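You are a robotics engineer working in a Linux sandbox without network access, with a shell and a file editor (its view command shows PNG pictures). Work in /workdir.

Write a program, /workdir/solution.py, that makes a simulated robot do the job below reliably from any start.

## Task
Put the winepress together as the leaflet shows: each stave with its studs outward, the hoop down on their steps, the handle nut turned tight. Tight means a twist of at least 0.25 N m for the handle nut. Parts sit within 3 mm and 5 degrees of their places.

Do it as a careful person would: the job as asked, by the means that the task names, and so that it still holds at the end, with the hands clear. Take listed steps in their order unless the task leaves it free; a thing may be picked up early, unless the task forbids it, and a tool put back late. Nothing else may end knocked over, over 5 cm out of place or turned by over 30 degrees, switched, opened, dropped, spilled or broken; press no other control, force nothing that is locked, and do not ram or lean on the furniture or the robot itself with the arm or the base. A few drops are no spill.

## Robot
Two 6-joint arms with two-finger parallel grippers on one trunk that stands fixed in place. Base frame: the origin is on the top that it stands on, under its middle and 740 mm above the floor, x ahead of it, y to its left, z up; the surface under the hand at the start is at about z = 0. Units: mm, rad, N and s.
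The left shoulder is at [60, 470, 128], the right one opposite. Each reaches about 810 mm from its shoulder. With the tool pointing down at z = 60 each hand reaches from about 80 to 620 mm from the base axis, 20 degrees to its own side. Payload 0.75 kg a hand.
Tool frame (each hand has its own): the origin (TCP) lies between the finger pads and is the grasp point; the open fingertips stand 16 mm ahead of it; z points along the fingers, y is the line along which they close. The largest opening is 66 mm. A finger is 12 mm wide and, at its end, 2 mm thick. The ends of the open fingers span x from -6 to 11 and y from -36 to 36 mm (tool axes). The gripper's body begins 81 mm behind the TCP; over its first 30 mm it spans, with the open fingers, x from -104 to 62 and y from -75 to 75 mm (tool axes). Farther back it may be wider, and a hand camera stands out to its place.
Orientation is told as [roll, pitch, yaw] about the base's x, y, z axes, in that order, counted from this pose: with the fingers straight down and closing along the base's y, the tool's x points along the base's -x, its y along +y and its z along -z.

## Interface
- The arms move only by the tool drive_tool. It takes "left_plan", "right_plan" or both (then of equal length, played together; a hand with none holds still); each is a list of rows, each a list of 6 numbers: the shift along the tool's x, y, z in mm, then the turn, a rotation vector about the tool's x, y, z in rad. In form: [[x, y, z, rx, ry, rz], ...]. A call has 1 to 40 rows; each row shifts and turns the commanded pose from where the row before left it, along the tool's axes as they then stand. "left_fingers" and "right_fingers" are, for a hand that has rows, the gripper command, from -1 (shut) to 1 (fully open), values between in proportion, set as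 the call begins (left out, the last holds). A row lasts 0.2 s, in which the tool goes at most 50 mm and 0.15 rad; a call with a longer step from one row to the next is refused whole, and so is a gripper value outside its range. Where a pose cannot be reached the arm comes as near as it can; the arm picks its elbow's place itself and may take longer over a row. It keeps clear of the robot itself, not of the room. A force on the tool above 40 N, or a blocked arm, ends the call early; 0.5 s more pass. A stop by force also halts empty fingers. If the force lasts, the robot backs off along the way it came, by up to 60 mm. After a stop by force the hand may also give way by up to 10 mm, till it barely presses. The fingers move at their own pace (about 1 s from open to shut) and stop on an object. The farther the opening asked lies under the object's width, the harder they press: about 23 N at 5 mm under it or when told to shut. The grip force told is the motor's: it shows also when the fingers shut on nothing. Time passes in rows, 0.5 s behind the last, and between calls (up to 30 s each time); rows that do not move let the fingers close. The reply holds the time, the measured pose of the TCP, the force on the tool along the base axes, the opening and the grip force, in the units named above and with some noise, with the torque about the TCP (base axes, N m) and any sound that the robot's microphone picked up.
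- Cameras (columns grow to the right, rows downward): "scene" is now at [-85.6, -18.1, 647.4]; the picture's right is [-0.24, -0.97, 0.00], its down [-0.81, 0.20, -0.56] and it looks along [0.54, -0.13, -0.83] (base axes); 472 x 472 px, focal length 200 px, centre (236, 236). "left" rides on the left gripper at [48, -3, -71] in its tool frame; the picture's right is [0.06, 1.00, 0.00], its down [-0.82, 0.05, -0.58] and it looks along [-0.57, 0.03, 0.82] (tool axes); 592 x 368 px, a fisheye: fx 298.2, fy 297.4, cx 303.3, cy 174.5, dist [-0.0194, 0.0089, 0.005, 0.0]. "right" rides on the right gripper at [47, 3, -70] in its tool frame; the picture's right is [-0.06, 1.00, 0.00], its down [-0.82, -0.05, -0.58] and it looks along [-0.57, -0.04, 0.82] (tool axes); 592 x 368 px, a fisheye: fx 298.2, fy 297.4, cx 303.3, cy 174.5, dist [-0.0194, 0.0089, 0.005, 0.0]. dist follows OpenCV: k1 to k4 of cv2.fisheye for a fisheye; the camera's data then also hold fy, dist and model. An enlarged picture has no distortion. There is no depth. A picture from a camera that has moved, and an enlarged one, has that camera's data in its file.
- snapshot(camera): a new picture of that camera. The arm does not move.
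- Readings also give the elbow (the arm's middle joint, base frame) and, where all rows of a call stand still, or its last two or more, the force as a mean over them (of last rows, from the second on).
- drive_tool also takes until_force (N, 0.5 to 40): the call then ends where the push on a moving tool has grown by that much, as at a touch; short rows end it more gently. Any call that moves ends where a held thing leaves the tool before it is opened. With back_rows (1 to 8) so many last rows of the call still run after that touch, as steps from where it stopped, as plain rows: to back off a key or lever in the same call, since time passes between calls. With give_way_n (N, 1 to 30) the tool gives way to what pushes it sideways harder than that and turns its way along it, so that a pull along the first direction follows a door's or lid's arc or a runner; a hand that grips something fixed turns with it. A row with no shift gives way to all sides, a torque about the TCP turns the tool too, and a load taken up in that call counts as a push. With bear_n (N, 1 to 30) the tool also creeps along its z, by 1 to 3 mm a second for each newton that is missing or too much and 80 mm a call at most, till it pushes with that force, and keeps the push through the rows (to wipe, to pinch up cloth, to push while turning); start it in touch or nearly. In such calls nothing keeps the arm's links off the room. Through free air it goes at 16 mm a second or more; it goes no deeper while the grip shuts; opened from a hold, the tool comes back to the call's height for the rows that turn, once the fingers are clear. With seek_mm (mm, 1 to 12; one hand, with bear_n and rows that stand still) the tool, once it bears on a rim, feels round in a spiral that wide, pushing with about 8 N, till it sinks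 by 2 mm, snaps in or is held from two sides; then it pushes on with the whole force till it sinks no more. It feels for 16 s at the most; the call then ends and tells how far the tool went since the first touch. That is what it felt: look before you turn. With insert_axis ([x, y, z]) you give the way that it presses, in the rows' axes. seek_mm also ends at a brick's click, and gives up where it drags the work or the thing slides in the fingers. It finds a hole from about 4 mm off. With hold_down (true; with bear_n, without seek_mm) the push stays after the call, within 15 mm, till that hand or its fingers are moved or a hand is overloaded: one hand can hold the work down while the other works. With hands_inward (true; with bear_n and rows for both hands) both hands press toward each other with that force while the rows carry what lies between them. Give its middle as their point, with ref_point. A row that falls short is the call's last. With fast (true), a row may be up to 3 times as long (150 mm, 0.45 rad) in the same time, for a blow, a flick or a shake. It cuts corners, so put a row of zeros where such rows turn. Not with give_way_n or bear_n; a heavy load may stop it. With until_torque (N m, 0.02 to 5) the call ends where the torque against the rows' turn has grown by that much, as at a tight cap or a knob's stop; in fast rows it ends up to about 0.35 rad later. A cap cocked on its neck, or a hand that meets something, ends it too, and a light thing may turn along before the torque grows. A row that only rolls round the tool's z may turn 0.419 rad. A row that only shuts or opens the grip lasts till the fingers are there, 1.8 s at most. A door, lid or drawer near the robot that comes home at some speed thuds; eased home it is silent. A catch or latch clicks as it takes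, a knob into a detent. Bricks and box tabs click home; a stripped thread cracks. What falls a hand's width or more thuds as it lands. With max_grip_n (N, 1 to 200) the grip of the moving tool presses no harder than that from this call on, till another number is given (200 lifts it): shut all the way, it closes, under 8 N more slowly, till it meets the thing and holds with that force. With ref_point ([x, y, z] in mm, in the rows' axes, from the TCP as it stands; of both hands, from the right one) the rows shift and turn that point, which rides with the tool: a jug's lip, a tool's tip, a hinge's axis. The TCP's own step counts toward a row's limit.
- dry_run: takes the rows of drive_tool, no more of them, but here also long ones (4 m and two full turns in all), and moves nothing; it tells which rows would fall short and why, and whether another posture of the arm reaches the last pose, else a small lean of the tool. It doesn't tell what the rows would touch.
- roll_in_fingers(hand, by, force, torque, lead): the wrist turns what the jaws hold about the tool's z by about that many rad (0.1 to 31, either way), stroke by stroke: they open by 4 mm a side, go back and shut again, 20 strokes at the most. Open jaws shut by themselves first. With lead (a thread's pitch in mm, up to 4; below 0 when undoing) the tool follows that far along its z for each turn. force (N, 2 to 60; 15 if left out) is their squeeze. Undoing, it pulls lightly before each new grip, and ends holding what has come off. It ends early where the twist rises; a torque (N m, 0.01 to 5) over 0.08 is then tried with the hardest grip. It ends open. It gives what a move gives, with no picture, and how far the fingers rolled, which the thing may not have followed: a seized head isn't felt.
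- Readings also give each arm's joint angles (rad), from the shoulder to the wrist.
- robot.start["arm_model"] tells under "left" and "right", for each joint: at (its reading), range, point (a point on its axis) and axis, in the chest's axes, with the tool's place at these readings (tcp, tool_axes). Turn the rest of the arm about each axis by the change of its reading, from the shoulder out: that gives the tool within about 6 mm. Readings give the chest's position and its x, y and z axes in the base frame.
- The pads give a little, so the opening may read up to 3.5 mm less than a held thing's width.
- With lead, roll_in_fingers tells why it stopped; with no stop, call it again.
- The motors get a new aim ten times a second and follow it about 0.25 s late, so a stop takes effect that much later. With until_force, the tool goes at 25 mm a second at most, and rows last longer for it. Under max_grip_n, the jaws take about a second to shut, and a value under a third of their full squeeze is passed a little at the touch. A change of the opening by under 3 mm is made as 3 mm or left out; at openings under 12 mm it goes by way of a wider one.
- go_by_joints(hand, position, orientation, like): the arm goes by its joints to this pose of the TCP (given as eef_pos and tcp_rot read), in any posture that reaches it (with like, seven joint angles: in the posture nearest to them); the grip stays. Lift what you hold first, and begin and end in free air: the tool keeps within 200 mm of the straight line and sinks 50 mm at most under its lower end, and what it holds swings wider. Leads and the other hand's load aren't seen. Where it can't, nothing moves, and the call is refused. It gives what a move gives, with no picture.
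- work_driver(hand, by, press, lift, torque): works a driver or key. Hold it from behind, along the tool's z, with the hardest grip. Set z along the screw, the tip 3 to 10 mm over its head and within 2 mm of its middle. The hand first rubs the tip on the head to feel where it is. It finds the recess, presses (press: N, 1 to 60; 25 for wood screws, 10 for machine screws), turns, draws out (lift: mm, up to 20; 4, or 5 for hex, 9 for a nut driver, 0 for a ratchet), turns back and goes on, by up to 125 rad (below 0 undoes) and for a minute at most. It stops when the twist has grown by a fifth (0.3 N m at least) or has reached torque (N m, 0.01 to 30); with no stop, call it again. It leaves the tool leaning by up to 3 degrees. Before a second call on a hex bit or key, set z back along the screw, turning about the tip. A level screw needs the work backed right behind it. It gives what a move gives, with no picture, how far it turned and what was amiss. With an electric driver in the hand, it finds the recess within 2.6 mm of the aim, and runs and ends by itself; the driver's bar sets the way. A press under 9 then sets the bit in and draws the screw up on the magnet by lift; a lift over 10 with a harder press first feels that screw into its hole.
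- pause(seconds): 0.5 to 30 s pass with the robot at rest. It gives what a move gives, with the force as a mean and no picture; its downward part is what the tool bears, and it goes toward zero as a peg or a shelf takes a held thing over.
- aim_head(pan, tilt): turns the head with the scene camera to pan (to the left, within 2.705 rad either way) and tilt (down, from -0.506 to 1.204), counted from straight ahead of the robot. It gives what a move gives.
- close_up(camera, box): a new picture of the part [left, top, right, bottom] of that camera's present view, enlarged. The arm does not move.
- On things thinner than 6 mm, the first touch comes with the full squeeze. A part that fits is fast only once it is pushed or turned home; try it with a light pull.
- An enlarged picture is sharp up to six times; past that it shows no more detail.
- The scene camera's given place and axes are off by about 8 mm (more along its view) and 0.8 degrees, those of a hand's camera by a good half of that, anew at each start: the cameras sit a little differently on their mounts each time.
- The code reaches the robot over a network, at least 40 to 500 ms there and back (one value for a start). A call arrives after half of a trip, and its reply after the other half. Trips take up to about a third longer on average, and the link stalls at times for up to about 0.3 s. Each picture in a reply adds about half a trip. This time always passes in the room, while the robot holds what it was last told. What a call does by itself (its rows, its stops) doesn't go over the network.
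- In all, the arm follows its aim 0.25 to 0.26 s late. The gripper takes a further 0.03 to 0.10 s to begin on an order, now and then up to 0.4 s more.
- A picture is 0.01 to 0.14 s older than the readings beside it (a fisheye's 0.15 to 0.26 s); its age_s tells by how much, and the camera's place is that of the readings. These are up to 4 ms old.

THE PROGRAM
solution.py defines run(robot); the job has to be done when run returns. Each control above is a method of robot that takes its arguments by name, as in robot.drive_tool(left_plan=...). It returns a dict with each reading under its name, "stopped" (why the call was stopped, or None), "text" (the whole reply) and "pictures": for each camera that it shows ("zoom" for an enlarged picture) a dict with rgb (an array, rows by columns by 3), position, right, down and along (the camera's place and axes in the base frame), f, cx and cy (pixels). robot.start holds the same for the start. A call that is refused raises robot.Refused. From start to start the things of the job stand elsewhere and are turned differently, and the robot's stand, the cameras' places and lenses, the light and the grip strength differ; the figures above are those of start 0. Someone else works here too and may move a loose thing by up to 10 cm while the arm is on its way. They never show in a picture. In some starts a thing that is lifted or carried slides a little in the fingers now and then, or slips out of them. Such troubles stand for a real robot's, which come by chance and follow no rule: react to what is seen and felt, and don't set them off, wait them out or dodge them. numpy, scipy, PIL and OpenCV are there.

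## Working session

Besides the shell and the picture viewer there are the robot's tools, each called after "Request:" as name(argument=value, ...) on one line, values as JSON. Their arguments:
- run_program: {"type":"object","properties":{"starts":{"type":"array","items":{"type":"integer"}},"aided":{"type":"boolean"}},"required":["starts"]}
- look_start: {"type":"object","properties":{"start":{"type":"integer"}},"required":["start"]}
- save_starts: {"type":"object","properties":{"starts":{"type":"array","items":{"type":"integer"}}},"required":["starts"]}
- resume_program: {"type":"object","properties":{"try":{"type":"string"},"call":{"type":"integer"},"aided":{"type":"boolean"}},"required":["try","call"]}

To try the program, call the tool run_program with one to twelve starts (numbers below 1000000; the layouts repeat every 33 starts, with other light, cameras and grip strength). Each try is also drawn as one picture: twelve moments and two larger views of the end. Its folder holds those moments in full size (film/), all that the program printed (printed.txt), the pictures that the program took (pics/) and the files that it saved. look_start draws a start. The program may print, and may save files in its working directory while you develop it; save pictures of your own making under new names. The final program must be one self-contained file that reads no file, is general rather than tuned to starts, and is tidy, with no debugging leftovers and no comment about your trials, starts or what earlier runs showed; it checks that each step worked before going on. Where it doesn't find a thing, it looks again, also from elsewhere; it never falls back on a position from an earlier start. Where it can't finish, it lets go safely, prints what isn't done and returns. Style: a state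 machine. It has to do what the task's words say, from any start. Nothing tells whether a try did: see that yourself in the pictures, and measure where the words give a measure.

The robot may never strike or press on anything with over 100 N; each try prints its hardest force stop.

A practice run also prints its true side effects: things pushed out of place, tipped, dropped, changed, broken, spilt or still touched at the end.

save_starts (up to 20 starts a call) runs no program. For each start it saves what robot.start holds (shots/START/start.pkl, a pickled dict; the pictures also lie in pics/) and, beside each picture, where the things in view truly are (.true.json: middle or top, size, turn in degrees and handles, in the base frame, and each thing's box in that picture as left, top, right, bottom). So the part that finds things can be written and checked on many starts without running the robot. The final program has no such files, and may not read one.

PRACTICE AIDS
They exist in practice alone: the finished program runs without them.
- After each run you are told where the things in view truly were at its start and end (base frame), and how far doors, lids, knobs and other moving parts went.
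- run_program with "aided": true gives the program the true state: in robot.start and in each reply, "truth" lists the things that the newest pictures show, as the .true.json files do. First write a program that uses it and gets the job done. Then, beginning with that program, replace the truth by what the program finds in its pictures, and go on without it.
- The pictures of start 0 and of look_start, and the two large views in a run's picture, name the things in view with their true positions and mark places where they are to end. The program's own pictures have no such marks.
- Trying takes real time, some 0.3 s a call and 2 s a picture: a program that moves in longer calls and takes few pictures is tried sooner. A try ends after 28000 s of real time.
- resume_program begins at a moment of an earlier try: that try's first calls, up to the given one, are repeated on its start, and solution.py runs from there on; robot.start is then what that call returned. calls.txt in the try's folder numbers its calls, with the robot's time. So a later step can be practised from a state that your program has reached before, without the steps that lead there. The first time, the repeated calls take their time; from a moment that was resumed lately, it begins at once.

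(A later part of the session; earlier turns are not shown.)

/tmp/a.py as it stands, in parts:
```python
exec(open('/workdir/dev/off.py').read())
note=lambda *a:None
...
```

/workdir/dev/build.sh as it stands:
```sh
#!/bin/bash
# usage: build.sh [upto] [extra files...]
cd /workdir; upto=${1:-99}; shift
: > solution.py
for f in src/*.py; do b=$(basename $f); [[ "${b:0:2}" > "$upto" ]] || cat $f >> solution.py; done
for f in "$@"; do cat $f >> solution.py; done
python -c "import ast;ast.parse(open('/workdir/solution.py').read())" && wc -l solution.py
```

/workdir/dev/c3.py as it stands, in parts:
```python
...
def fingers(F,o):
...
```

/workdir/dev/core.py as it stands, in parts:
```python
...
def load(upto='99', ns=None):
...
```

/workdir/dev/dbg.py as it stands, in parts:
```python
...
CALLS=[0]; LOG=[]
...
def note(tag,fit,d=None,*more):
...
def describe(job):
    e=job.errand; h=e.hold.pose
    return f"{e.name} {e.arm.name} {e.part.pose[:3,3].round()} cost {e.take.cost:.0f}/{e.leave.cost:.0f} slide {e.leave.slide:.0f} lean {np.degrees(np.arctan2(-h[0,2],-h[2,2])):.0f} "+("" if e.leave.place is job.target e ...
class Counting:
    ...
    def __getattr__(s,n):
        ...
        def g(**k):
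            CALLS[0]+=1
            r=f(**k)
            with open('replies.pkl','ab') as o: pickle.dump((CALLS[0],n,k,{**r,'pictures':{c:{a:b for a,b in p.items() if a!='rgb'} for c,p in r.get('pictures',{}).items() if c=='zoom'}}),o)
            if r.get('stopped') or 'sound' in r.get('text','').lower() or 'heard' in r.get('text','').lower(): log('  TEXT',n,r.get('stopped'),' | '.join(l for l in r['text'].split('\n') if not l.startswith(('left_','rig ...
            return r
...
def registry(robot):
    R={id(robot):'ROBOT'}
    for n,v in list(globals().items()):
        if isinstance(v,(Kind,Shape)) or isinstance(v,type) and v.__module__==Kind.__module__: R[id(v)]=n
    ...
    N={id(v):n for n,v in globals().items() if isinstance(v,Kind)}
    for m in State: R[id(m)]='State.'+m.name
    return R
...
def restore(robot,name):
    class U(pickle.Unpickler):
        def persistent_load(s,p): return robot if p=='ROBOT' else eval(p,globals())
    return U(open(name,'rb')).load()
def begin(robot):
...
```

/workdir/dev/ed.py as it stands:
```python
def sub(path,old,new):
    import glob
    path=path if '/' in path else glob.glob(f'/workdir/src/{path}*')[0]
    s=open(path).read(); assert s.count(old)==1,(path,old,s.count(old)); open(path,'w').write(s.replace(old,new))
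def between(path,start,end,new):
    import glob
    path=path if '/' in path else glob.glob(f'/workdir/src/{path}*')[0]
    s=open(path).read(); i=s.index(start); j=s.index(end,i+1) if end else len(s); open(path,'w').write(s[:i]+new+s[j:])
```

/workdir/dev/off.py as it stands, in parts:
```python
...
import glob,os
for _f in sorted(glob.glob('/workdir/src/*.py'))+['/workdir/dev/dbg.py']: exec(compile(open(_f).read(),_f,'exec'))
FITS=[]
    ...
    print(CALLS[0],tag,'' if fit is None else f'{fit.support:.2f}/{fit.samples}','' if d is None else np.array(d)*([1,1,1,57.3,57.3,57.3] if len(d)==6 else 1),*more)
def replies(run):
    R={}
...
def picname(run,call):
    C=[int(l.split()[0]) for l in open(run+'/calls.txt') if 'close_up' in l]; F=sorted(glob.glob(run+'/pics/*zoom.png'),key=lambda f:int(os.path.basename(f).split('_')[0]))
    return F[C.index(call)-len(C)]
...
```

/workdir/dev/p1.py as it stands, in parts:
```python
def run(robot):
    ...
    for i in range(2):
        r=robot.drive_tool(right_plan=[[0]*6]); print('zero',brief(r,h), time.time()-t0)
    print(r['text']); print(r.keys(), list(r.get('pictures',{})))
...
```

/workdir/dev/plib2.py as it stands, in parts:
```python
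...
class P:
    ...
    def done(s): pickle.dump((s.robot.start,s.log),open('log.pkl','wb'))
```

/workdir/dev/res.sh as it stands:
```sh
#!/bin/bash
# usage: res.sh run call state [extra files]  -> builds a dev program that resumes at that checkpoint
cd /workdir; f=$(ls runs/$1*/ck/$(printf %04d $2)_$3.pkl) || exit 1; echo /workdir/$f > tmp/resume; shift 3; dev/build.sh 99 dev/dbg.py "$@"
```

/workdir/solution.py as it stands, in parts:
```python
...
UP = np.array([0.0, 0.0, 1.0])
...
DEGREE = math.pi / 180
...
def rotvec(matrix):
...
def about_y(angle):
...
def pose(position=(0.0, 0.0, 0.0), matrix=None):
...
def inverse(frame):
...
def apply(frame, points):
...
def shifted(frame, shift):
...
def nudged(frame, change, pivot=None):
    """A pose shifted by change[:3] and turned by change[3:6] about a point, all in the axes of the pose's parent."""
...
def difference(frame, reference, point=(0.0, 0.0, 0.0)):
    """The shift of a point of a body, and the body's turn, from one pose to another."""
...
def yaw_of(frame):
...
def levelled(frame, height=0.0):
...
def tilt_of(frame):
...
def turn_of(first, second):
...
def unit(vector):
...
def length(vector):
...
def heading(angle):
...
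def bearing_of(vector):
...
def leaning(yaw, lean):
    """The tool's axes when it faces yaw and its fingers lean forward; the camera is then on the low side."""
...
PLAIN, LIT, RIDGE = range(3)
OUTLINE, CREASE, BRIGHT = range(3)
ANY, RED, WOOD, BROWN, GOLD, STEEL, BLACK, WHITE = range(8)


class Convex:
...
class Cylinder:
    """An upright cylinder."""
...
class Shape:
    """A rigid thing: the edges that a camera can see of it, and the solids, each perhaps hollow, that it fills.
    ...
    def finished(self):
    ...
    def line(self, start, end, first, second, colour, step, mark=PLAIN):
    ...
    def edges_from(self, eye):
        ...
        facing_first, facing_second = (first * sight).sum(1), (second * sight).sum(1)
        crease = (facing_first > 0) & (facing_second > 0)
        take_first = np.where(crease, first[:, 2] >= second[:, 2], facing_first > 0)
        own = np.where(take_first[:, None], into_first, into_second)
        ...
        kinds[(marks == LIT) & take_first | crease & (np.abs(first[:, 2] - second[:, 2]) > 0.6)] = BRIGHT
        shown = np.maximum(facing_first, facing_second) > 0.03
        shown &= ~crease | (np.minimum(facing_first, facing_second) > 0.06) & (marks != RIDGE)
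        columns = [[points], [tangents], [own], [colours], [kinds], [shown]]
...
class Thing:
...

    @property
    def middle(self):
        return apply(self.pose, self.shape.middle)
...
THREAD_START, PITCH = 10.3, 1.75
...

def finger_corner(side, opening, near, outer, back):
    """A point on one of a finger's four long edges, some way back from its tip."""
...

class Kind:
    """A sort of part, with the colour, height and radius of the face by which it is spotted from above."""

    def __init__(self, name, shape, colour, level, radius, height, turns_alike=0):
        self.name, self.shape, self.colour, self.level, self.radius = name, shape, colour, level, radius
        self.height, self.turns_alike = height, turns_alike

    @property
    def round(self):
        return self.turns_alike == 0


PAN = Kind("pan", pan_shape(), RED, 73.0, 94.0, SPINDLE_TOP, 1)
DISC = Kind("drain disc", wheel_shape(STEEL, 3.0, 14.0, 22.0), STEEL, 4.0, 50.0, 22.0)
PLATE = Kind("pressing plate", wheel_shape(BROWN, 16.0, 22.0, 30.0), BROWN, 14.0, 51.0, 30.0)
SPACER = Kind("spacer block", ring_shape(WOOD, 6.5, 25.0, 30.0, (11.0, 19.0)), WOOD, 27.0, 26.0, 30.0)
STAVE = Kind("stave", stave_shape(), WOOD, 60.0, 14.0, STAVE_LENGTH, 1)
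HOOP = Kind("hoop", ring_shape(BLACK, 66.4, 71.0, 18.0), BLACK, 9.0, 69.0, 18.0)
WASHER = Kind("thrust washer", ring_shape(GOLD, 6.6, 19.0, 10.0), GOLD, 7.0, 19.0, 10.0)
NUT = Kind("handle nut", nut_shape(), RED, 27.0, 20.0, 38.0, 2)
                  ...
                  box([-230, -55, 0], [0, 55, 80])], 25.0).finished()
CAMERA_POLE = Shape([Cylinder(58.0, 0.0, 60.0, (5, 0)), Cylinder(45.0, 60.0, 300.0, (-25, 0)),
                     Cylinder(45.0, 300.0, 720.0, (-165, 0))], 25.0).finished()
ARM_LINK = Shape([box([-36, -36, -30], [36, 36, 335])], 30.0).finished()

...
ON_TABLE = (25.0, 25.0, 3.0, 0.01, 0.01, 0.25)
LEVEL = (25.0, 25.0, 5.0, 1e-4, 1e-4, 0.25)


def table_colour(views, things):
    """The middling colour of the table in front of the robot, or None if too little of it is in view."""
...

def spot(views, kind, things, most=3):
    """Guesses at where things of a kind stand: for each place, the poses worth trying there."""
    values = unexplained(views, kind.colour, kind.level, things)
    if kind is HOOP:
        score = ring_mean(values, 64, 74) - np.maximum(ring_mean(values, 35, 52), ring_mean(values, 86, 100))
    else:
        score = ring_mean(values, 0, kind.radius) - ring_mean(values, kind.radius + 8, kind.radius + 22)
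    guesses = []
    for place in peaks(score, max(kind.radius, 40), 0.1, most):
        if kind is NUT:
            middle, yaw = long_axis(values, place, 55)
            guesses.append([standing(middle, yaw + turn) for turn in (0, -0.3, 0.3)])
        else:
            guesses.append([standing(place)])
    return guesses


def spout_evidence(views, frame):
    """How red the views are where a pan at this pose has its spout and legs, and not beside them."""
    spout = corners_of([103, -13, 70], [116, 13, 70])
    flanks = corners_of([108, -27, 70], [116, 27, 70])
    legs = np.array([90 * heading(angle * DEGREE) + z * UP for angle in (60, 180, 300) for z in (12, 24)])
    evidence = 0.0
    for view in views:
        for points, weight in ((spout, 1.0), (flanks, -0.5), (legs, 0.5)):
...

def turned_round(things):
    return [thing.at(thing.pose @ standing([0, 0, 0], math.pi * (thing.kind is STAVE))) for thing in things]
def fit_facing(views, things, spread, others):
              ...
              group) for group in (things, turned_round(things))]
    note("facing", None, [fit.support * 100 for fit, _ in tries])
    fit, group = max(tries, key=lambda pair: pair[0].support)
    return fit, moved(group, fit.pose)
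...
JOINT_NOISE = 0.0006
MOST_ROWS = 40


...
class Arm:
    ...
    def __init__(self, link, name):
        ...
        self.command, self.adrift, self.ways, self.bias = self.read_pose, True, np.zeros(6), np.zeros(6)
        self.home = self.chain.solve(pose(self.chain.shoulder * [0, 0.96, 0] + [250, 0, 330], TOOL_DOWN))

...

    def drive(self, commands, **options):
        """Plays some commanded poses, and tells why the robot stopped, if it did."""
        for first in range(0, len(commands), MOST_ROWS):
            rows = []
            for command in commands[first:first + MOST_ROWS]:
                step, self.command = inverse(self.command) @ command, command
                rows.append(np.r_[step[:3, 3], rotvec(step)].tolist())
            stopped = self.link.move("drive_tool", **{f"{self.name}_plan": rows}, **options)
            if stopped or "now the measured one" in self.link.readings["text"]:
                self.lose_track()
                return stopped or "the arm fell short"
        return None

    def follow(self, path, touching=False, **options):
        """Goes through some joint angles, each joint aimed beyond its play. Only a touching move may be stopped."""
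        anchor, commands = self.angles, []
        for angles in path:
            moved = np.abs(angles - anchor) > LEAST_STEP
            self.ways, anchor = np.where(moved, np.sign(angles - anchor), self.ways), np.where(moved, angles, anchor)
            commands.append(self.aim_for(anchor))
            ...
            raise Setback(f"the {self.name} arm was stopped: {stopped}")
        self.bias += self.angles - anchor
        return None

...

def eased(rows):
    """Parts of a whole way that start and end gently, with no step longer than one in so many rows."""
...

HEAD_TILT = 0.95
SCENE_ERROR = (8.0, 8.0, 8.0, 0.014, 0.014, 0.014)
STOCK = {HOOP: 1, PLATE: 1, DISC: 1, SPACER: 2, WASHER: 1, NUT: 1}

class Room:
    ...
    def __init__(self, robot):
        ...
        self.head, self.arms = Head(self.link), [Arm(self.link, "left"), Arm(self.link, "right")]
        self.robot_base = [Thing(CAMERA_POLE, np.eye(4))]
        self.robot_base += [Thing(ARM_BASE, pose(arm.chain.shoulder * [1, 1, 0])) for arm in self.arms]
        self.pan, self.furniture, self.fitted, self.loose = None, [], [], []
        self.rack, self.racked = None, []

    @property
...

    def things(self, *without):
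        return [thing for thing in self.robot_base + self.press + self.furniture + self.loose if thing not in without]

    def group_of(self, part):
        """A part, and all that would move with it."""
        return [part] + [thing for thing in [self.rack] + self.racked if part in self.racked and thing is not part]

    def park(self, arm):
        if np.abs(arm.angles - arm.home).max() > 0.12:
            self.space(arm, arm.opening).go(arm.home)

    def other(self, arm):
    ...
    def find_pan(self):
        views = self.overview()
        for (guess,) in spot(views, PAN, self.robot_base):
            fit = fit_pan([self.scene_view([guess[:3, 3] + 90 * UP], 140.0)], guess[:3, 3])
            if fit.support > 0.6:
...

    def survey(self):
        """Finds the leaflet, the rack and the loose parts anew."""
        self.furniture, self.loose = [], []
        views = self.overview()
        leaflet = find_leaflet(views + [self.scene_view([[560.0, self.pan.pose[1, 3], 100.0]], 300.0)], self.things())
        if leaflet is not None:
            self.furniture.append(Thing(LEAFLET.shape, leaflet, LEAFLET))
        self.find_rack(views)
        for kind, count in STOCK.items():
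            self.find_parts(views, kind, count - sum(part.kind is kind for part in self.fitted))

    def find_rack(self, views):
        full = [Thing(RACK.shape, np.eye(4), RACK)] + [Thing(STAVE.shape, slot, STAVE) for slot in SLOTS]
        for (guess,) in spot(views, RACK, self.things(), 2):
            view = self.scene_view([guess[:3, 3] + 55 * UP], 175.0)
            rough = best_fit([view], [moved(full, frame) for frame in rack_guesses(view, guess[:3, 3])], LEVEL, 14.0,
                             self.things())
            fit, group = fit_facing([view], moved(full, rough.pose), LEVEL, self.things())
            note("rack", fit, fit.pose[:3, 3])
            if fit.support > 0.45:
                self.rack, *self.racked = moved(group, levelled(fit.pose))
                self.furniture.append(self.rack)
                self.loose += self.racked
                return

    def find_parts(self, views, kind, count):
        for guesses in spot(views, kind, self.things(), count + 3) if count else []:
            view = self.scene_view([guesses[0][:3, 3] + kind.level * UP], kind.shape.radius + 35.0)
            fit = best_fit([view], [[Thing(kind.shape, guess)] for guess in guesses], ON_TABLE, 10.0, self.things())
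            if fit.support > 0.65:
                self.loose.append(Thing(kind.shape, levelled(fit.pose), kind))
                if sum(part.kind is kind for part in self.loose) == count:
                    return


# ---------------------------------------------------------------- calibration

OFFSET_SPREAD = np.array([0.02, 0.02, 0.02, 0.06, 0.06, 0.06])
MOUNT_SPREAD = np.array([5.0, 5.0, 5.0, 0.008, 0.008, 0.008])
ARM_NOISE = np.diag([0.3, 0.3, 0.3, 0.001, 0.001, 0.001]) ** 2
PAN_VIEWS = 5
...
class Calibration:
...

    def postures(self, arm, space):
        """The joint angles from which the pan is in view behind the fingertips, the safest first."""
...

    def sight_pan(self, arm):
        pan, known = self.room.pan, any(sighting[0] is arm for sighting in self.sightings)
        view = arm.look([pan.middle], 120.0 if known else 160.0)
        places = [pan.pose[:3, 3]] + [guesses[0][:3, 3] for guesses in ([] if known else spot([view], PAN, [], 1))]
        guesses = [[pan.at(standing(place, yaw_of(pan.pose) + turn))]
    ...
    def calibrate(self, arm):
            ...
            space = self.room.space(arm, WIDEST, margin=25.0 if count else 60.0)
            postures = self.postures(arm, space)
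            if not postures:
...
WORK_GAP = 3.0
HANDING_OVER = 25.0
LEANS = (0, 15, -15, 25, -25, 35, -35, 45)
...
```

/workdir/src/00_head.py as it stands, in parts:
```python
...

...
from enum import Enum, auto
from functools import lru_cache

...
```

```bash
cd /workdir && python - <<'EOF'
exec(open('/workdir/dev/ed.py').read())
sub('/workdir/dev/dbg.py','''            CALLS[0]+=1
            r=f(**k)
''','''            r=f(**k)
            CALLS[0]+=1
''')
sub('/workdir/dev/off.py',"C=[int(l.split()[0]) for l in open(run+'/calls.txt') if 'close_up' in l]","C=[c for c,v in replies(run).items() if v[0]=='close_up']")
sub('/workdir/dev/off.py',"def replies(run):","@lru_cache(3)\ndef replies(run):")
sub('/workdir/dev/dbg.py',"if r.get('stopped') or ","if r.get('stopped') or 'reach' in r.get('text','') or ")
EOF
python /tmp/a.py
```

```text
34  lean 45  ['1.7,-1.4', '-1.0,0.4', '-1.4,0.2', '1.2,-0.9', '-1.7,-0.2', '0.0,0.2', '0.4,-0.5', '0.5,-0.4', '-0.6,0.6', '1.5,0.4']
34 lean -15  ['0.3,-0.5', '-0.2,0.7', '-2.1,-0.3', '-0.1,-0.8']
34  lean 25  ['-0.2,-0.5', '-0.1,1.0']
34 0 lean 0  ['-1.1,0.2', '-0.6,-0.8', '-0.7,-0.2']
35  lean 25  ['0.8,0.0', '-0.2,-1.9', '-0.6,-0.3', '-0.2,0.4']
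37  lean 35  ['-0.4,-0.6', '-1.8,-0.8', '1.6,0.1', '-0.0,-0.1', '1.9,-1.5', '0.9,-0.0', '2.1,1.1', '0.5,-0.2', '0.5,-0.8', '0.6,-1.9']
37  lean 35  ['0.3,-0.2', '0.4,-1.8', '0.5,-0.3']
37  lean 25  ['0.4,-0.3', '-0.0,-0.6']
37  lean 15  ['-1.7,-0.9', '1.1,0.4']
38  lean 35  ['-0.0,1.1', '-1.1,-1.3']
39  lean 25  ['0.2,-1.0', '0.1,0.3']
39  lean 35  ['0.4,0.3', '0.2,-1.3', '0.5,-0.1', '-0.0,-1.7']
39  lean 45  ['-0.4,0.2', '0.2,0.7', '0.0,0.1', '0.3,0.7', '-0.2,0.1', '-0.1,0.6', '-1.0,0.4', '-0.9,-0.9', '2.8,-0.1', '-0.5,-0.3']
39  lean 25  ['0.7,1.6', '-0.0,0.9']
41  lean 25  ['0.2,0.2', '0.8,0.1', '1.1,0.5', '-0.2,-0.2', '0.5,-0.5']
122 72 [0.8 0.7 1.4] [ 0.  -0.1 25.5] [0.7 0.7] [1.  0.8]
```

```bash
cd /workdir && ls runs/026_start0/ck | head -5; cat > tmp/x.py <<'EOF'
def run(robot):
    job=begin(robot); e=job.errand; arm=e.arm; room=job.room
    e.wind_back(); F0=e.leave.frame.copy()
    def at(a,h): return e.tool_for(raised(F0@standing([0,0,0],-a),h))
    def turn(a,b,h): arm.follow([arm.posture(at(t,h)) for t in np.linspace(a,b,2+int(abs(b-a)/.12))[1:]],touching=True)
    for a0 in (0.3,1.3,2.3,3.3,4.0):
        arm.travel([arm.posture(at(a0,22))]); arm.glide(at(a0,11),4.); arm.glide(at(a0,-2.),2.,touching=True); a=a0; out=[]
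        for step in (0,.15,.25,.4,.6,.8,1.,1.,1.):
            if a+step>5.4: break
            if step: turn(a,a+step,-2.-(a-a0)*.28); a+=step
            h=e.height_over(F0); T=arm.tool; arm.glide(raised(T,6.),3.,touching=True); r=arm.tool[2,3]-T[2,3]; out.append(f'{a-a0:.2f}:{h:.1f}/{r:.1f}')
            arm.glide(at(a,-2.),3.,touching=True)
            if r<2.5: break
        print(a0,*out,arm.opening)
        b=max(a0-.6,-.25); turn(a,b,1.); arm.glide(at(b,8),3.,touching=True); print('  off',round(e.height_over(F0),1))
        if e.height_over(F0)<5: break
        arm.glide(at(b,22),5.,touching=True)
EOF
dev/res.sh 026_start0 710 LOWER tmp/x.py
```

```text
0707_CARRY.pkl
0710_LOWER.pkl
0718_THREAD.pkl
0722_RELEASE.pkl
0724_CHECK.pkl
2150 solution.py
```

Request:
resume_program(try="026_start0", call=710)

```text
start 0: the program crashed; ended at 1376 s after 57 calls; force stops 0; side effects: fp nut is still touched; picture: runs/029_start0/film.png
truly, at the start (base frame, mm): press pan middle [393.0, -157.0, 100.0], turned 179.0 degrees; stave middle [435.0, 259.0, 62.0], turned -92.0 degrees; stave middle [433.0, 211.0, 62.0], turned -92.0 degrees; stave middle [431.0, 163.0, 62.0], turned -92.0 degrees; stave middle [429.0, 115.0, 62.0], turned -92.0 degrees; stave middle [427.0, 67.0, 62.0], turned -92.0 degrees; stave middle [385.0, 261.0, 62.0], turned -92.0 degrees; stave middle [383.0, 213.0, 62.0], turned -92.0 degrees; stave middle [381.0, 165.0, 62.0], turned -92.0 degrees; stave middle [379.0, 117.0, 62.0], turned -92.0 degrees; stave middle [377.0, 69.0, 62.0], turned -92.0 degrees; hoop middle [422.0, -386.0, 9.0], turned -94.0 degrees; drain disc middle [211.0, -250.0, 11.0], turned 93.0 degrees; pressing plate middle [230.0, -410.0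, 15.0], turned 86.0 degrees; spacer block middle [529.0, -515.0, 15.0], turned -152.0 degrees; spacer block middle [347.0, -616.0, 15.0], turned -24.0 degrees
truly, at the end (base frame, mm): press pan middle [393.0, -157.0, 100.0], turned 179.0 degrees; stave middle [412.0, -224.0, 118.0], turned 17.0 degrees; stave middle [444.0, -202.0, 118.0], turned 53.0 degrees; stave middle [456.0, -165.0, 118.0], turned 89.0 degrees; stave middle [444.0, -128.0, 118.0], turned 125.0 degrees; stave middle [414.0, -105.0, 118.0], turned 161.0 degrees; stave middle [342.0, -200.0, 118.0], turned -55.0 degrees; stave middle [330.0, -164.0, 118.0], turned -91.0 degrees; stave middle [343.0, -127.0, 118.0], turned -127.0 degrees; stave middle [375.0, -104.0, 118.0], turned -163.0 degrees; stave middle [373.0, -224.0, 118.0], turned -19.0 degrees; hoop middle [393.0, -164.0, 161.0], turned -53.0 degrees; drain disc middle [394.0, -164.0, 73.0], turned 75.0 degrees; pressing plate middle [392.0, -164.0, 99.0], turned 103.0 degrees; spacer block middle [393.0, -165.0, 129.0], turned -110.0 degrees; spacer block middle [393.0, -164.0, 159.0], turned 41.0 degrees
0.3 0.00:1.3/3.5 0.15:1.3/2.1 13.7
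  off 5.3
1.3 0.00:0.8/2.2 13.7
  off 6.4
2.3 0.00:1.1/5.3 0.15:1.1/0.2 13.7
  off 6.6
3.3 0.00:1.2/5.1 0.15:1.2/0.1 13.7
  off 6.8
4.0 0.00:2.2/5.1 0.15:2.4/4.2 0.40:2.2/0.2 13.7
Traceback (most recent call last):
  File "solution.py", line 2148, in run
    b=max(a0-.6,-.25); turn(a,b,1.); arm.glide(at(b,8),3.,touching=True); print('  off',round(e.height_over(F0),1))
                                     ~~~~~~~~~^^^^^^^^^^^^^^^^^^^^^^^^^^
  File "solution.py", line 1129, in glide
    return self.follow(self.line(self.tool, end, pace), **options)
           ~~~~~~~~~~~^^^^^^^^^^^^^^^^^^^^^^^^^^^^^^^^^^^^^^^^^^^^
  File "solution.py", line 1102, in follow
    stopped = self.drive(commands, **options)
  File "solution.py", line 1089, in drive
    stopped = self.link.move("drive_tool", **{f"{self.name}_plan": rows}, **options)
  File "solution.py", line 927, in move
    self.readings, self.rested = getattr(self.robot, control)(**arguments), control == "pause"
                                 ~~~~~~~~~~~~~~~~~~~~~~~~~~~~^^^^^^^^^^^^^
  File "solution.py", line 2094, in g
    r=f(**k)
Refused: row 1 steps farther than a row can; nothing moved
```

```bash
cd /workdir && cat > /tmp/a.py <<'EOF'
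exec(open('/workdir/dev/off.py').read())
np.set_printoptions(precision=2)
R=replies('/workdir/runs/029_start0')
for c in sorted(R)[-5:]:
    n,k,r=R[c]; p=np.array(k['right_plan'])
    print(c,len(p),p.sum(0),r['right_eef_pos'],r['right_joint angles'][-1],r['right_wrist_torque'],r['right_contact_force'])
EOF
python /tmp/a.py
```

```text
762 6 [ 1.51 -1.41 12.85  0.02  0.01 -0.01] [395.3, -168.1, 237.5] 1.593 [-0.27, -0.06, -0.1] [0.9, 1.2, 8.4]
763 3 [  2.54  -3.54 -11.25  -0.03   0.     0.25] [394.9, -169.2, 237.2] 1.829 [-0.47, 0.28, 0.09] [15.1, 11.9, 7.6]
764 5 [-0.93  3.38 -1.23  0.01 -0.01 -0.01] [394.9, -169.0, 237.4] 1.836 [0.43, -0.15, -0.01] [-13.0, -12.3, -17.0]
765 5 [ 0.62 -3.93  1.53 -0.    0.01  0.01] [394.8, -169.1, 237.2] 1.836 [-0.33, 0.49, 0.1] [15.4, 11.9, 9.4]
766 9 [-1.9   5.84  5.65  0.03  0.   -1.  ] [400.8, -173.0, 237.4] 1.011 [0.12, -0.38, -1.68] [-12.3, -8.6, -6.9]
```

```bash
cd /workdir && for s in 35 38 36 41; do echo == $s; grep -E "plan|held|grasp" runs/027_start$s/log.txt | sed -E 's/ +/ /g' | python -c "
import sys,re,numpy as np
out=[]
for l in sys.stdin:
    w=l.split()
    if w[1]=='plan': out.append('| '+w[2][:3])
    elif w[1]=='held':
        x=np.array(re.search(r'\[(.*)\]',l)[1].split(),float); out.append(f'{x[0]:.0f},{x[2]:.0f},{x[4]:.0f}'.replace('-0','0').replace('0,0,0','.'))
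print(*out)"; done
```

```text
== 35
| dra . . | pre . . | spa -1,0,0 2,5,-2 | spa . 0,4,0 | sta 0,1,0 0,2,4 | sta . . | sta . . | sta . . | sta 0,2,-1 . | sta 0,2,0 . | sta . . | sta 0,0,-1 . | sta . 1,-1,0 . . . | sta . . | sta 0,0,-1 . | sta 0,0,-1 . | hoo 1,1,0 . | thr . .
== 38
| dra 0,0,-4 0,0,-5 | pre . . | spa . . | spa . . | sta . . | sta . . | sta . . | sta . . . | sta . . | sta . . | sta . . | sta -1,0,0 . | sta . . | sta . . | sta . . | sta . . | sta . . | sta . . | sta . . | hoo . 0,1,0
== 36
| dra . . | pre . . | spa . . | spa . . | sta . . | sta . . | sta . . | sta . . | sta . . | sta . . | sta . . | sta . . | sta . . | sta 0,0,-1 . | hoo . . . | thr . .
== 41
| dra . 0,1,0 | pre . . | spa . . | spa . . | sta . . | sta . . | sta . . | sta . . | sta . . | sta . . | sta 0,3,0 . | sta . . | sta . . | sta 0,1,1 . . . . . | sta 0,1,0 0,1,-1 | hoo -2,2,0 . | thr 0,0,-1 .
```

```bash
cd /workdir && cp -r src old/src_027 && cat > /tmp/e.py <<'EOF'
exec(open('/workdir/dev/ed.py').read())
# ---- shapes: a face that is seen edge-on counts as turned away
sub('20','''        crease = (facing_first > 0) & (facing_second > 0)
        take_first = np.where(crease, first[:, 2] >= second[:, 2], facing_first > 0)''','''        crease = (facing_first > EDGE_ON) & (facing_second > EDGE_ON)
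        take_first = np.where(crease, first[:, 2] >= second[:, 2], facing_first > EDGE_ON)''')
sub('20','''        shown = np.maximum(facing_first, facing_second) > 0.03
        shown &= ~crease | (np.minimum(facing_first, facing_second) > 0.06) & (marks != RIDGE)''','''        shown = np.maximum(facing_first, facing_second) > EDGE_ON
        shown &= ~crease | (np.minimum(facing_first, facing_second) > 0.06) & (marks != RIDGE)''')
sub('20','ANY, RED, WOOD, BROWN, GOLD, STEEL, BLACK, WHITE = range(8)\n','ANY, RED, WOOD, BROWN, GOLD, STEEL, BLACK, WHITE = range(8)\nEDGE_ON = 0.008\n')
between('25','CAMERA_POLE =','ARM_LINK','''CAMERA_POLE = pole_shape()
''')
sub('25','def finger_corner(','''def pole_shape():
    """The scene camera's pole, of which only the foot can hide anything."""
    shape = Shape([Cylinder(40.0, 0.0, 30.0)], 25.0)
    shape.bulk = [(solid, None) for solid in (Cylinder(58.0, 0.0, 60.0, (5, 0)), Cylinder(45.0, 60.0, 300.0, (-25, 0)),
                                              Cylinder(45.0, 300.0, 720.0, (-165, 0)))]
    return shape.finished()


def finger_corner(''')
# ---- the arm
between('45','    def drive(self','    def follow(','''    def drive(self, commands, **options):
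        """Plays some commanded poses, and tells why the robot stopped, if it did."""
        rows = rows_through(self.command, commands)
        self.command = commands[-1]
        for first in range(0, len(rows), MOST_ROWS):
            stopped = self.link.move("drive_tool", **{f"{self.name}_plan": rows[first:first + MOST_ROWS]}, **options)
            if stopped or any(words in self.link.readings["text"] for words in ("now the measured one", "out of reach")):
                self.lose_track()
                return stopped or "it fell short"
        return None

    def is_allowed(self, corners):
        """Whether the robot, which keeps clear of its own body, would let the arm go by some joint angles."""
        path = np.linspace([self.angles] + corners[:-1], corners, MOST_ROWS // len(corners) + 1)[1:]
        tools = [self.command] + [self.aim_for(angles) for angles in path.swapaxes(0, 1).reshape(-1, 6)]
        rows = [row_between(start, end) for start, end in zip(tools, tools[1:])]
        return self.link.robot.dry_run(**{f"{self.name}_plan": rows})["every row is in reach"]

''')
sub('45','''        self.bias += self.angles - anchor
''','''        self.bias = np.clip(self.bias + self.angles - anchor, -MOST_BIAS, MOST_BIAS)
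''')
sub('45','MOST_ROWS = 40\n','MOST_BIAS = 0.04\nMOST_ROWS = 40\n')
sub('45','def eased(rows):','''def row_between(start, end):
    step = inverse(start) @ end
    return np.r_[step[:3, 3], rotvec(step)].tolist()


def rows_through(start, tools):
    """The rows that take the tool through some poses, with any step that is too long for one row split up."""
    rows = []
    for end in tools:
        change = difference(end, start)
        count = 1 + int(max(length(change[:3]) / 48.0, length(change[3:]) / 0.145))
        steps = [nudged(start, change * k / count) for k in range(count + 1)]
        rows, start = rows + [row_between(first, second) for first, second in zip(steps, steps[1:])], end
    return rows


def eased(rows):''')
sub('45','''        self.home = self.chain''','''        self.base = Thing(ARM_BASE, pose(self.chain.shoulder * [1, 1, 0]))
        self.home = self.chain''')

# ---- finder
between('35','def spot(views','def spout_evidence','''def spot(views, kind, things, most=3):
    """The places on the table where things of a kind may stand upright, the likeliest first."""
    values = unexplained(views, kind.colour, kind.level, things)
    if kind is HOOP:
        score = ring_mean(values, 64, 74) - np.maximum(ring_mean(values, 35, 52), ring_mean(values, 86, 100))
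    else:
        score = ring_mean(values, 0, kind.radius) - ring_mean(values, kind.radius + 8, kind.radius + 22)
    places = peaks(score, max(kind.radius, 40), 0.1, most)
    return [long_axis(values, place, 55)[0] for place in places] if kind in (NUT, STAVE) else places


def resting_guesses(views, kind, things, most):
    """For each place where a part may stand or lie on the table, the poses worth trying there."""
    yaws = np.arange(0.0, 2 * math.pi, math.pi / 9)
    turns = yaws[:max(len(yaws) // kind.turns_alike, 1)] if kind.turns_alike else [0.0]
    guesses = [[standing(place, yaw) for yaw in turns] for place in spot(views, kind, things, most)]
    for rest in kind.lying:
        values = unexplained(views, kind.colour, 1.5 * apply(rest, kind.shape.middle)[2], things)
        for place in peaks(ring_mean(values, 0, 20), 90, 0.3, most):
            guesses.append([standing(long_axis(values, place, 100)[0], yaw) @ rest for yaw in yaws])
    return guesses


''')
sub('35','turns = yaws[:max(len(yaws) // kind.turns_alike, 1)] if kind.turns_alike else [0.0]','turns = [0.0] if kind.round else yaws[:len(yaws) // kind.turns_alike]')
sub('35','LEVEL = (25.0, 25.0, 5.0, 1e-4, 1e-4, 0.25)\n','LEVEL = (25.0, 25.0, 5.0, 1e-4, 1e-4, 0.25)\nRESTING = (25.0, 25.0, 0.01, 1e-4, 1e-4, 0.25)\nON_PRESS = (3.0, 3.0, 8.0, 0.08, 0.08, 0.25)\n')
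sub('35','def turned_round(','''def moved_rack_guesses(view, group):
    """Poses near a rack's last one at which the view shows most of its colours, given the staves that it holds."""
    rack, frames, scores = group[0], [], []
    board = np.array([[x, y, 22.0] for x in (-40, 0, 40) for y in range(-120, 121, 24)])
    staves = np.reshape([apply(inverse(rack.pose) @ stave.pose, [[0, 0, 50], [0, 0, 100]]) for stave in group[1:]], (-1, 3))
    for x, y, turn in itertools.product(range(-120, 121, 12), range(-120, 121, 12), np.arange(-0.6, 0.61, 0.1)):
        frames.append(rack.pose @ standing([x, y, 0], turn))
        rgb = view.sample(view.pixels_of(apply(frames[-1], np.r_[board, staves]))[None])[0]
        wood = view.likeness(WOOD, rgb)
        scores.append(np.maximum(view.likeness(BROWN, rgb), 0.7 * wood)[:len(board)].sum() + wood[len(board):].sum())
    return [frames[index] for index in np.argsort(scores)[-30:]]


def turned_round(''')
sub('35','fit, group = max(tries, key=lambda pair: pair[0].support)','fit, group = max(tries, key=lambda pair: pair[0].merit)')
sub('35','[fit.support * 100 for fit, _ in tries]','[fit.merit * 100 for fit, _ in tries]')
between('25','class Kind:','PAN = Kind','''class Kind:
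    """A sort of part, with the colour, height and radius of the face by which it is spotted from above.

    Lying holds the poses in which it may rest on the table when it has fallen over, with its middle over the origin.
    """

    def __init__(self, name, shape, colour, level, radius, height, turns_alike=0, falls=()):
        self.name, self.shape, self.colour, self.level, self.radius = name, shape, colour, level, radius
        self.height, self.turns_alike, self.lying = height, turns_alike, []
        for turn in (about_y(fall * DEGREE) for fall in falls):
            middle, lowest = turn @ shape.middle, (shape.cloud @ turn[2]).min()
            self.lying.append(pose([-middle[0], -middle[1], -lowest], turn))

    @property
    def round(self):
        return self.turns_alike == 0


''')
sub('25','WOOD, 27.0, 26.0, 30.0)','WOOD, 27.0, 26.0, 30.0, falls=(90,))')
sub('25','WOOD, 60.0, 14.0, STAVE_LENGTH, 1)','WOOD, 60.0, 14.0, STAVE_LENGTH, 1, (90, -90))')
sub('58','[guesses[0][:3, 3] for guesses in ([] if known else spot([view], PAN, [], 1))]','([] if known else spot([view], PAN, [], 1))')
between('58','    def postures(self','    def sight_pan','')
sub('58','self.postures(arm, space)','vantages(space, self.room.pan.middle)')
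open('/workdir/src/50_space.py','a').write('''def vantages(space, point):
    """The joint angles from which the hand's camera has a point in view behind the fingertips, the safest first."""
    arm, found = space.arm, []
    sight = unit(FINGERTIP - arm.mount[:3, 3])
    for yaw, lean, distance in itertools.product(range(0, 360, 30), (-25, -10, 5, 20, 35, 50), (240, 290, 340)):
        axes = leaning(yaw * DEGREE, lean * DEGREE)
        angles = arm.reach(pose(point - axes @ (arm.mount[:3, 3] + distance * sight), axes))
        if angles is not None and abs(angles[5]) < 2.4 and (space.room(angles) > [space.margin, 130]).all():
            found.append((distance + 2 * abs(lean - 10) + 40 * abs(angles[5]) + 60 * abs(angles[3]), angles))
    return [angles for _, angles in sorted(found, key=lambda pair: pair[0])]


''')

# ---- room
sub('55','STOCK = {HOOP: 1, PLATE: 1, DISC: 1, SPACER: 2, WASHER: 1, NUT: 1}','STOCK = {HOOP: 1, PLATE: 1, DISC: 1, SPACER: 2, WASHER: 1, NUT: 1, STAVE: 10}')
sub('55','''        self.robot_base = [Thing(CAMERA_POLE, np.eye(4))]
        self.robot_base += [Thing(ARM_BASE, pose(arm.chain.shoulder * [1, 1, 0])) for arm in self.arms]
        self.pan, self.furniture, self.fitted, self.loose = None, [], [], []
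        self.rack, self.racked = None, []
''','''        self.robot_base = [Thing(CAMERA_POLE, np.eye(4))] + [arm.base for arm in self.arms]
        self.pan, self.leaflet, self.rack = None, None, None
        self.fitted, self.loose, self.racked = [], [], []
''')
between('55','    @property\n    def press','    def group_of','''    def things(self, *without):
        known = self.robot_base + [self.pan, self.leaflet, self.rack] + self.fitted + self.loose
        return [thing for thing in known if thing is not None and thing not in without]

    def missing(self, kind):
        return STOCK[kind] - sum(part.kind is kind for part in self.fitted + self.loose)

    def forget(self, part):
        self.loose, self.racked = ([other for other in parts if other is not part] for parts in (self.loose, self.racked))

''')
sub('55','''        for (guess,) in spot(views, PAN, self.robot_base):
            fit = fit_pan([self.scene_view([guess[:3, 3] + 90 * UP], 140.0)], guess[:3, 3])''','''        for place in spot(views, PAN, self.robot_base):
            fit = fit_pan([self.scene_view([place + 90 * UP], 140.0)], place)''')
between('55','    def survey(self):',None,'''    def survey(self):
        """Looks for the leaflet, the rack and the loose parts with the scene camera."""
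        views = self.overview()
        self.find_rack(views)
        for part in [part for part in self.loose if part not in self.racked]:
            self.confirm(part)
        board = self.scene_view([[560.0, self.pan.pose[1, 3], 100.0]], 300.0)
        leaflet = find_leaflet(views + [board], self.things(self.leaflet))
        self.leaflet = self.leaflet if leaflet is None else Thing(LEAFLET.shape, leaflet, LEAFLET)
        for kind in STOCK:
            self.find_on_table(kind, views, self.scene_view)

    def rack_searches(self, views):
        """Views of where the rack may be, each with guesses at the rack and its staves."""
        if self.rack:
            group = [self.rack] + self.racked
            yield self.scene_view([self.rack.pose[:3, 3] + 55 * UP], 175.0), [group]
            view = self.scene_view([self.rack.pose[:3, 3] + 55 * UP], 280.0)
            yield view, [moved(group, frame) for frame in moved_rack_guesses(view, group)]
        else:
            group = [Thing(RACK.shape, np.eye(4), RACK)] + [Thing(STAVE.shape, slot, STAVE) for slot in SLOTS]
            for place in spot(views, RACK, self.things(), 2):
                view = self.scene_view([place + 55 * UP], 175.0)
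                yield view, [moved(group, frame) for frame in rack_guesses(view, place)]

    def find_rack(self, views):
        others = self.things(self.rack, *self.racked)
        for view, guesses in self.rack_searches(views):
            rough = best_fit([view], guesses, LEVEL, 14.0, others)
            fit, group = fit_facing([view], moved(guesses[0], rough.pose), LEVEL, others)
            note("rack", fit, fit.pose[:3, 3], fit.merit)
            if fit.support > 0.55:
                self.loose = [part for part in self.loose if part not in self.racked]
                self.rack, *self.racked = moved(group, levelled(fit.pose))
                self.loose += self.racked
                return

    def confirm(self, part):
        """Forgets a part unless it is still to be seen where it was, or is hidden there."""
        fit = fit_things([self.scene_view(part.points, 30.0)], [part], RESTING, 6.0, self.things(part))
        if fit.support > SEEN:
            part.pose = fit.pose
        elif fit.samples > 25:
            self.forget(part)

    def find_on_table(self, kind, views, look):
        """Looks for the missing parts of a kind, in the rack's empty slots and wherever the views show their colour."""
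        if kind is STAVE and self.rack:
            slots = [self.rack.pose @ slot for slot in SLOTS]
            empty = [slot for slot in slots if all(length(slot[:3, 3] - part.pose[:3, 3]) > 12 for part in self.loose)]
            self.find_among(kind, [[slot, slot @ standing([0, 0, 0], math.pi)] for slot in empty], RESTING, look)
        if self.missing(kind):
            self.find_among(kind, resting_guesses(views, kind, self.things(), self.missing(kind) + 4), RESTING, look)

    def find_among(self, kind, places, spread, look):
        """Takes a close look at some places, each a list of poses, until no part of a kind is missing."""
        for frames in places:
            if not self.missing(kind):
                return
            guesses = [[Thing(kind.shape, frame, kind)] for frame in frames]
            view = look([guess.middle for (guess,) in guesses], kind.shape.radius + 35.0)
            fit = best_fit([view], guesses, spread, 10.0, self.things())
            part = Thing(kind.shape, fit.pose, kind)
            note("find", fit, fit.pose[:3, 3], kind.name, round(fit.merit, 2))
            if fit.support > SEEN and fit.merit > 0.42 and all(length(part.middle - other.middle) > 10 for other in self.loose):
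                self.loose.append(part)

    def search(self, kind, point, seat_guesses):
        """Looks round a point with a hand's camera for the missing parts of a kind."""
        for arm in sorted(self.arms, key=lambda arm: length(arm.chain.shoulder - point)):
            space = self.space(arm, WIDEST, margin=25.0)
            corners = next(filter(None, (space.route(arm.angles, goal) for goal in vantages(space, point)[:3])), None)
            if corners:
                self.park(self.other(arm))
                arm.set_fingers(WIDEST)
                arm.travel(corners)
                self.find_among(kind, seat_guesses, ON_PRESS, arm.look)
                self.find_on_table(kind, [arm.look([point], 300.0)], arm.look)
                return


''')
sub('55','HEAD_TILT = 0.95\n','HEAD_TILT = 0.95\nSEEN = 0.62\n')
EOF
python /tmp/e.py && cat > src/60_holds.py <<'EOF'
# ---------------------------------------------------------------- choosing how to move a part

STANDOFF = 45.0
WORK_GAP = 3.0
HANDING_OVER = 25.0
LEANS = (0, 15, -15, 25, -25, 35, -35, 45)


class Hold:
    """A way to hold a part: its pose in the tool's frame, its width between the fingers, and their opening.

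    The point is where the fingertips reach down to on the upright part, and the tool faces and leans so many degrees.
    """

    def __init__(self, point, yaw, lean, width, spare):
        axes = leaning(yaw * DEGREE, lean * DEGREE)
        self.pose = inverse(pose(point + 5.0 * abs(math.sin(lean * DEGREE)) * UP - axes @ FINGERTIP, axes))
        self.width, self.opening, self.cost = width, min(width + spare, WIDEST), (lean / 12) ** 2

    def tool_for(self, frame):
        return frame @ inverse(self.pose)


def holds_at(point, yaws, width, spare, leans=LEANS):
    return [Hold(point, yaw, lean, width, spare) for yaw in yaws for lean in leans]


def against_hoop(yaw, lean):
    """The pose in which the shut fingers just touch the hoop from outside."""
    radius = 90.0
    for _ in range(5):
        hold = Hold((radius, 0, 5), yaw, lean, 0.0, 0.0)
        radius -= Thing(fingers_shape(0), np.eye(4)).gap(Thing(HOOP.shape, hold.pose), 30.0)
    return hold


HOLDS = {DISC: holds_at((0, 0, 7), [0], 28.0, 24.0), PLATE: holds_at((0, 0, 19), [0], 44.0, 22.0),
         SPACER: holds_at((0, 0, 9), [0], 50.0, 16.0), WASHER: holds_at((0, 0, 3.2), [0], 38.0, 20.0),
         HOOP: holds_at((68.7, 0, 8), [90, -90], 4.6, 12.0), NUT: holds_at((0, 0, 26), [0, 180], 14.0, 20.0),
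         STAVE: holds_at((-2.5, 0, 93.2), [90, -90], 7.0, 14.0)}
RIGHTING_HOLDS = {STAVE: holds_at((0, 0, 66), [0, 180], 28.0, 20.0, (-45, -55, -65)),
                  SPACER: holds_at((0, 0, 10), [0], 50.0, 16.0, (-45, -55, 45))}
HOOP_NUDGES = [against_hoop(yaw, lean) for yaw in (90, -90) for lean in LEANS]


def turned_every_way(frame):
    return [frame @ standing([0, 0, 0], yaw * DEGREE) for yaw in range(0, 360, 12)]


class Place:
    """Where a part is taken or left.

    It has the poses that will do, the depth by which the part there sits in its socket or on the spindle, the most
    that the part may slide down by itself where the hand cannot follow it all the way, and the turn it is to be given.
    """

    def __init__(self, frames, depth=0.0, most_slide=0.0, turn=0.0):
        self.frames, self.depth, self.most_slide, self.turn = frames, depth, most_slide, turn
        self.stroke = max(depth + 18.0, 38.0)


class Stop:
    """An arm's stop at a place: the part's pose, and how far it slides down after the fingers let go."""

    def __init__(self, arm, hold, place, frame, slide, cost):
        self.arm, self.hold, self.place, self.frame, self.slide, self.cost = arm, hold, place, frame, slide, cost

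    def posture(self, height):
        return self.arm.posture(self.hold.tool_for(raised(self.frame, height)))


def backed_off(tool, distance=STANDOFF):
    return tool @ pose([0, 0, -distance])


def strain(arm, angles):
    """How awkward a posture is: stretched out, with the wrist nearly straight or much twisted, or cramped."""
    bend = angles[2] - arm.chain.crook
    gap = Thing(PALM, arm.chain.forward(angles)).gap(arm.base, 45.0) if bend > 2.1 else 45.0
    return (6 * max(1.0 - bend, 0)) ** 2 + (5 * max(0.9 - angles[4], 0)) ** 2 + (angles[3] / 0.6) ** 2 \
        + (angles[5] / 1.6) ** 2 + ((45.0 - gap) / 5) ** 2


def best_stop(space, hold, place):
    """The easiest stop with a hold at a place, or None if the arm cannot work there."""
    arm, candidates = space.arm, []
    for frame in place.frames:
        tools = [hold.tool_for(raised(frame, place.stroke)), hold.tool_for(frame), backed_off(hold.tool_for(frame))]
        tools += [backed_off(hold.tool_for(screwed(frame, place.turn)))] if place.turn else []
        postures = [arm.reach(tool) for tool in tools]
        if all(angles is not None and abs(angles[5] - postures[0][5]) < math.pi for angles in postures):
            cramped = arm.reach(hold.tool_for(raised(frame, place.stroke + 40))) is None
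            candidates.append((max(strain(arm, angles) for angles in postures) + 6 * cramped, frame, postures[0]))
    for cost, frame, above in sorted(candidates, key=lambda candidate: candidate[0]):
        for slide in np.arange(0.0, place.most_slide + 1, 4.0):
            tool = hold.tool_for(raised(frame, slide))
            postures = (arm.reach(tool), arm.reach(backed_off(tool, STANDOFF / 2)), arm.reach(backed_off(tool)), above)
            if all(angles is not None and (space.room(angles) > [WORK_GAP, 1.5]).all() for angles in postures):
                return Stop(arm, hold, place, frame, slide, cost + hold.cost / 2 + slide / 6)
    return None


class Mover:
    """Chooses the arm and the hold for moving a part, by way of a rest on the table if no hold serves both ends."""

    def __init__(self, room, part):
        self.room, self.part, self.spaces = room, part, {}

    def ways(self, holds):
        return list(itertools.product(self.room.arms, holds))

    def at_rest(self, frame, depth=0.0):
        frames = [frame]
        if self.part.kind is SPACER and tilt_of(frame) > FALLEN:
            frames.append(frame @ pose(SPACER.height * UP, about_y(math.pi)))
        if self.part.kind.round:
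            frames = [turned for frame in frames for turned in turned_every_way(frame)]
        return Place(frames, depth)

    def stops(self, place, ways):
        found = {}
        for arm, hold in ways:
            if (arm, hold.opening) not in self.spaces:
                self.spaces[arm, hold.opening] = self.room.space(arm, hold.opening, without=[self.part])
            found[arm, hold] = best_stop(self.spaces[arm, hold.opening], hold, place)
        return {way: stop for way, stop in found.items() if stop}

    @staticmethod
    def pairs(first, second, extra=0.0):
        return [(first[way].cost + second[way].cost + extra, first[way], second[way]) for way in first if way in second]

    def rests(self, arms):
        """Free places on the table, those first that are roomy and within easy reach of some arms."""
        things, spots = self.room.things(self.part), []
        for x, y in itertools.product(range(75, 480, 35), range(-350, 351, 35)):
            there = self.part.at(standing([x, y, 0]))
            gap = min(there.gap(thing, 90.0) for thing in things)
            far = max(length(arm.chain.shoulder[:2] - [x, y]) for arm in arms)
            if gap > 25:
                spots.append((0.1 * math.hypot(x - 200, y) + (max(far - 500, 0) / 10) ** 2 - gap, [x, y, 0.0]))
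        yaws = (0.0,) if self.part.kind.round else np.arange(0, 2 * math.pi / self.part.kind.turns_alike, math.pi / 4)
        return [self.at_rest(standing(spot, yaw)) for _, spot in sorted(spots)[:6] for yaw in yaws]

    def choices(self, target):
        """The costs, and the stops at which to take the part and to leave it."""
        kind, frame = self.part.kind, self.part.pose
        aside, rise = length(frame[:2, 3] - target.frames[0][:2, 3]), frame[2, 3] - target.frames[0][2, 3]
        holds = RIGHTING_HOLDS.get(kind, []) if tilt_of(frame) > FALLEN else HOLDS[kind]
        taking = self.stops(self.at_rest(frame, max(target.depth - rise, 0) if aside < 15 else 0.0), self.ways(holds))
        leaving = self.stops(target, self.ways(HOLDS[kind]))
        found = self.pairs(taking, leaving)
        if taking and leaving and all(cost > HANDING_OVER for cost, _, _ in found):
            for rest in self.rests([min(stops.values(), key=lambda stop: stop.cost).arm for stops in (taking, leaving)]):
                resting = self.stops(rest, taking.keys() | leaving.keys())
                onward = [cost for cost, _, _ in self.pairs(resting, leaving)]
                found += self.pairs(taking, resting, min(onward) + HANDING_OVER) if onward else []
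        return found


EOF
sed -i 's/^HANDING_OVER = 25.0/HANDING_OVER = 25.0\nFALLEN = 50 * DEGREE/' src/60_holds.py
cat > src/65_errand.py <<'EOF'
# ---------------------------------------------------------------- moving a part

AT_REST = (10.0, 10.0, 3.0, 0.005, 0.005, 0.12)
NEARLY_THERE = (1.5, 1.5, 1.5, 0.004, 0.004, 0.006)
HELD_FAST = (1.0, 1.0, 1.0, 0.03, 0.008, 0.03)
IN_HAND = (5.0, 1.0, 5.0, 0.08, 0.15, 0.04)
SLIDES = [(x, 0, z, 0, turn, 0) for x, z in ((0, 0), (0, 5), (0, 10), (5, 0), (-5, 0)) for turn in (0, -0.1, 0.1)]
IN_PLACE = (1.0, 1.0, 1.0, 0.01, 0.01, 0.02)
LET_GO = (3.0, 3.0, 5.0, 0.05, 0.05, 0.05)
MISSES = [(0, 0, z, 0, 0, 0) for z in (5, 10, 15)] + [(x, y, 0, 0, 0, 0) for x in (-2, 2) for y in (-2, 2)]
PROBES = [np.zeros(3)] * 2 + [(0.8 + 0.25 * k) * heading(2.4 * k) for k in range(8)]
PUSH = 1.5


def check_rest(room, arm, part):
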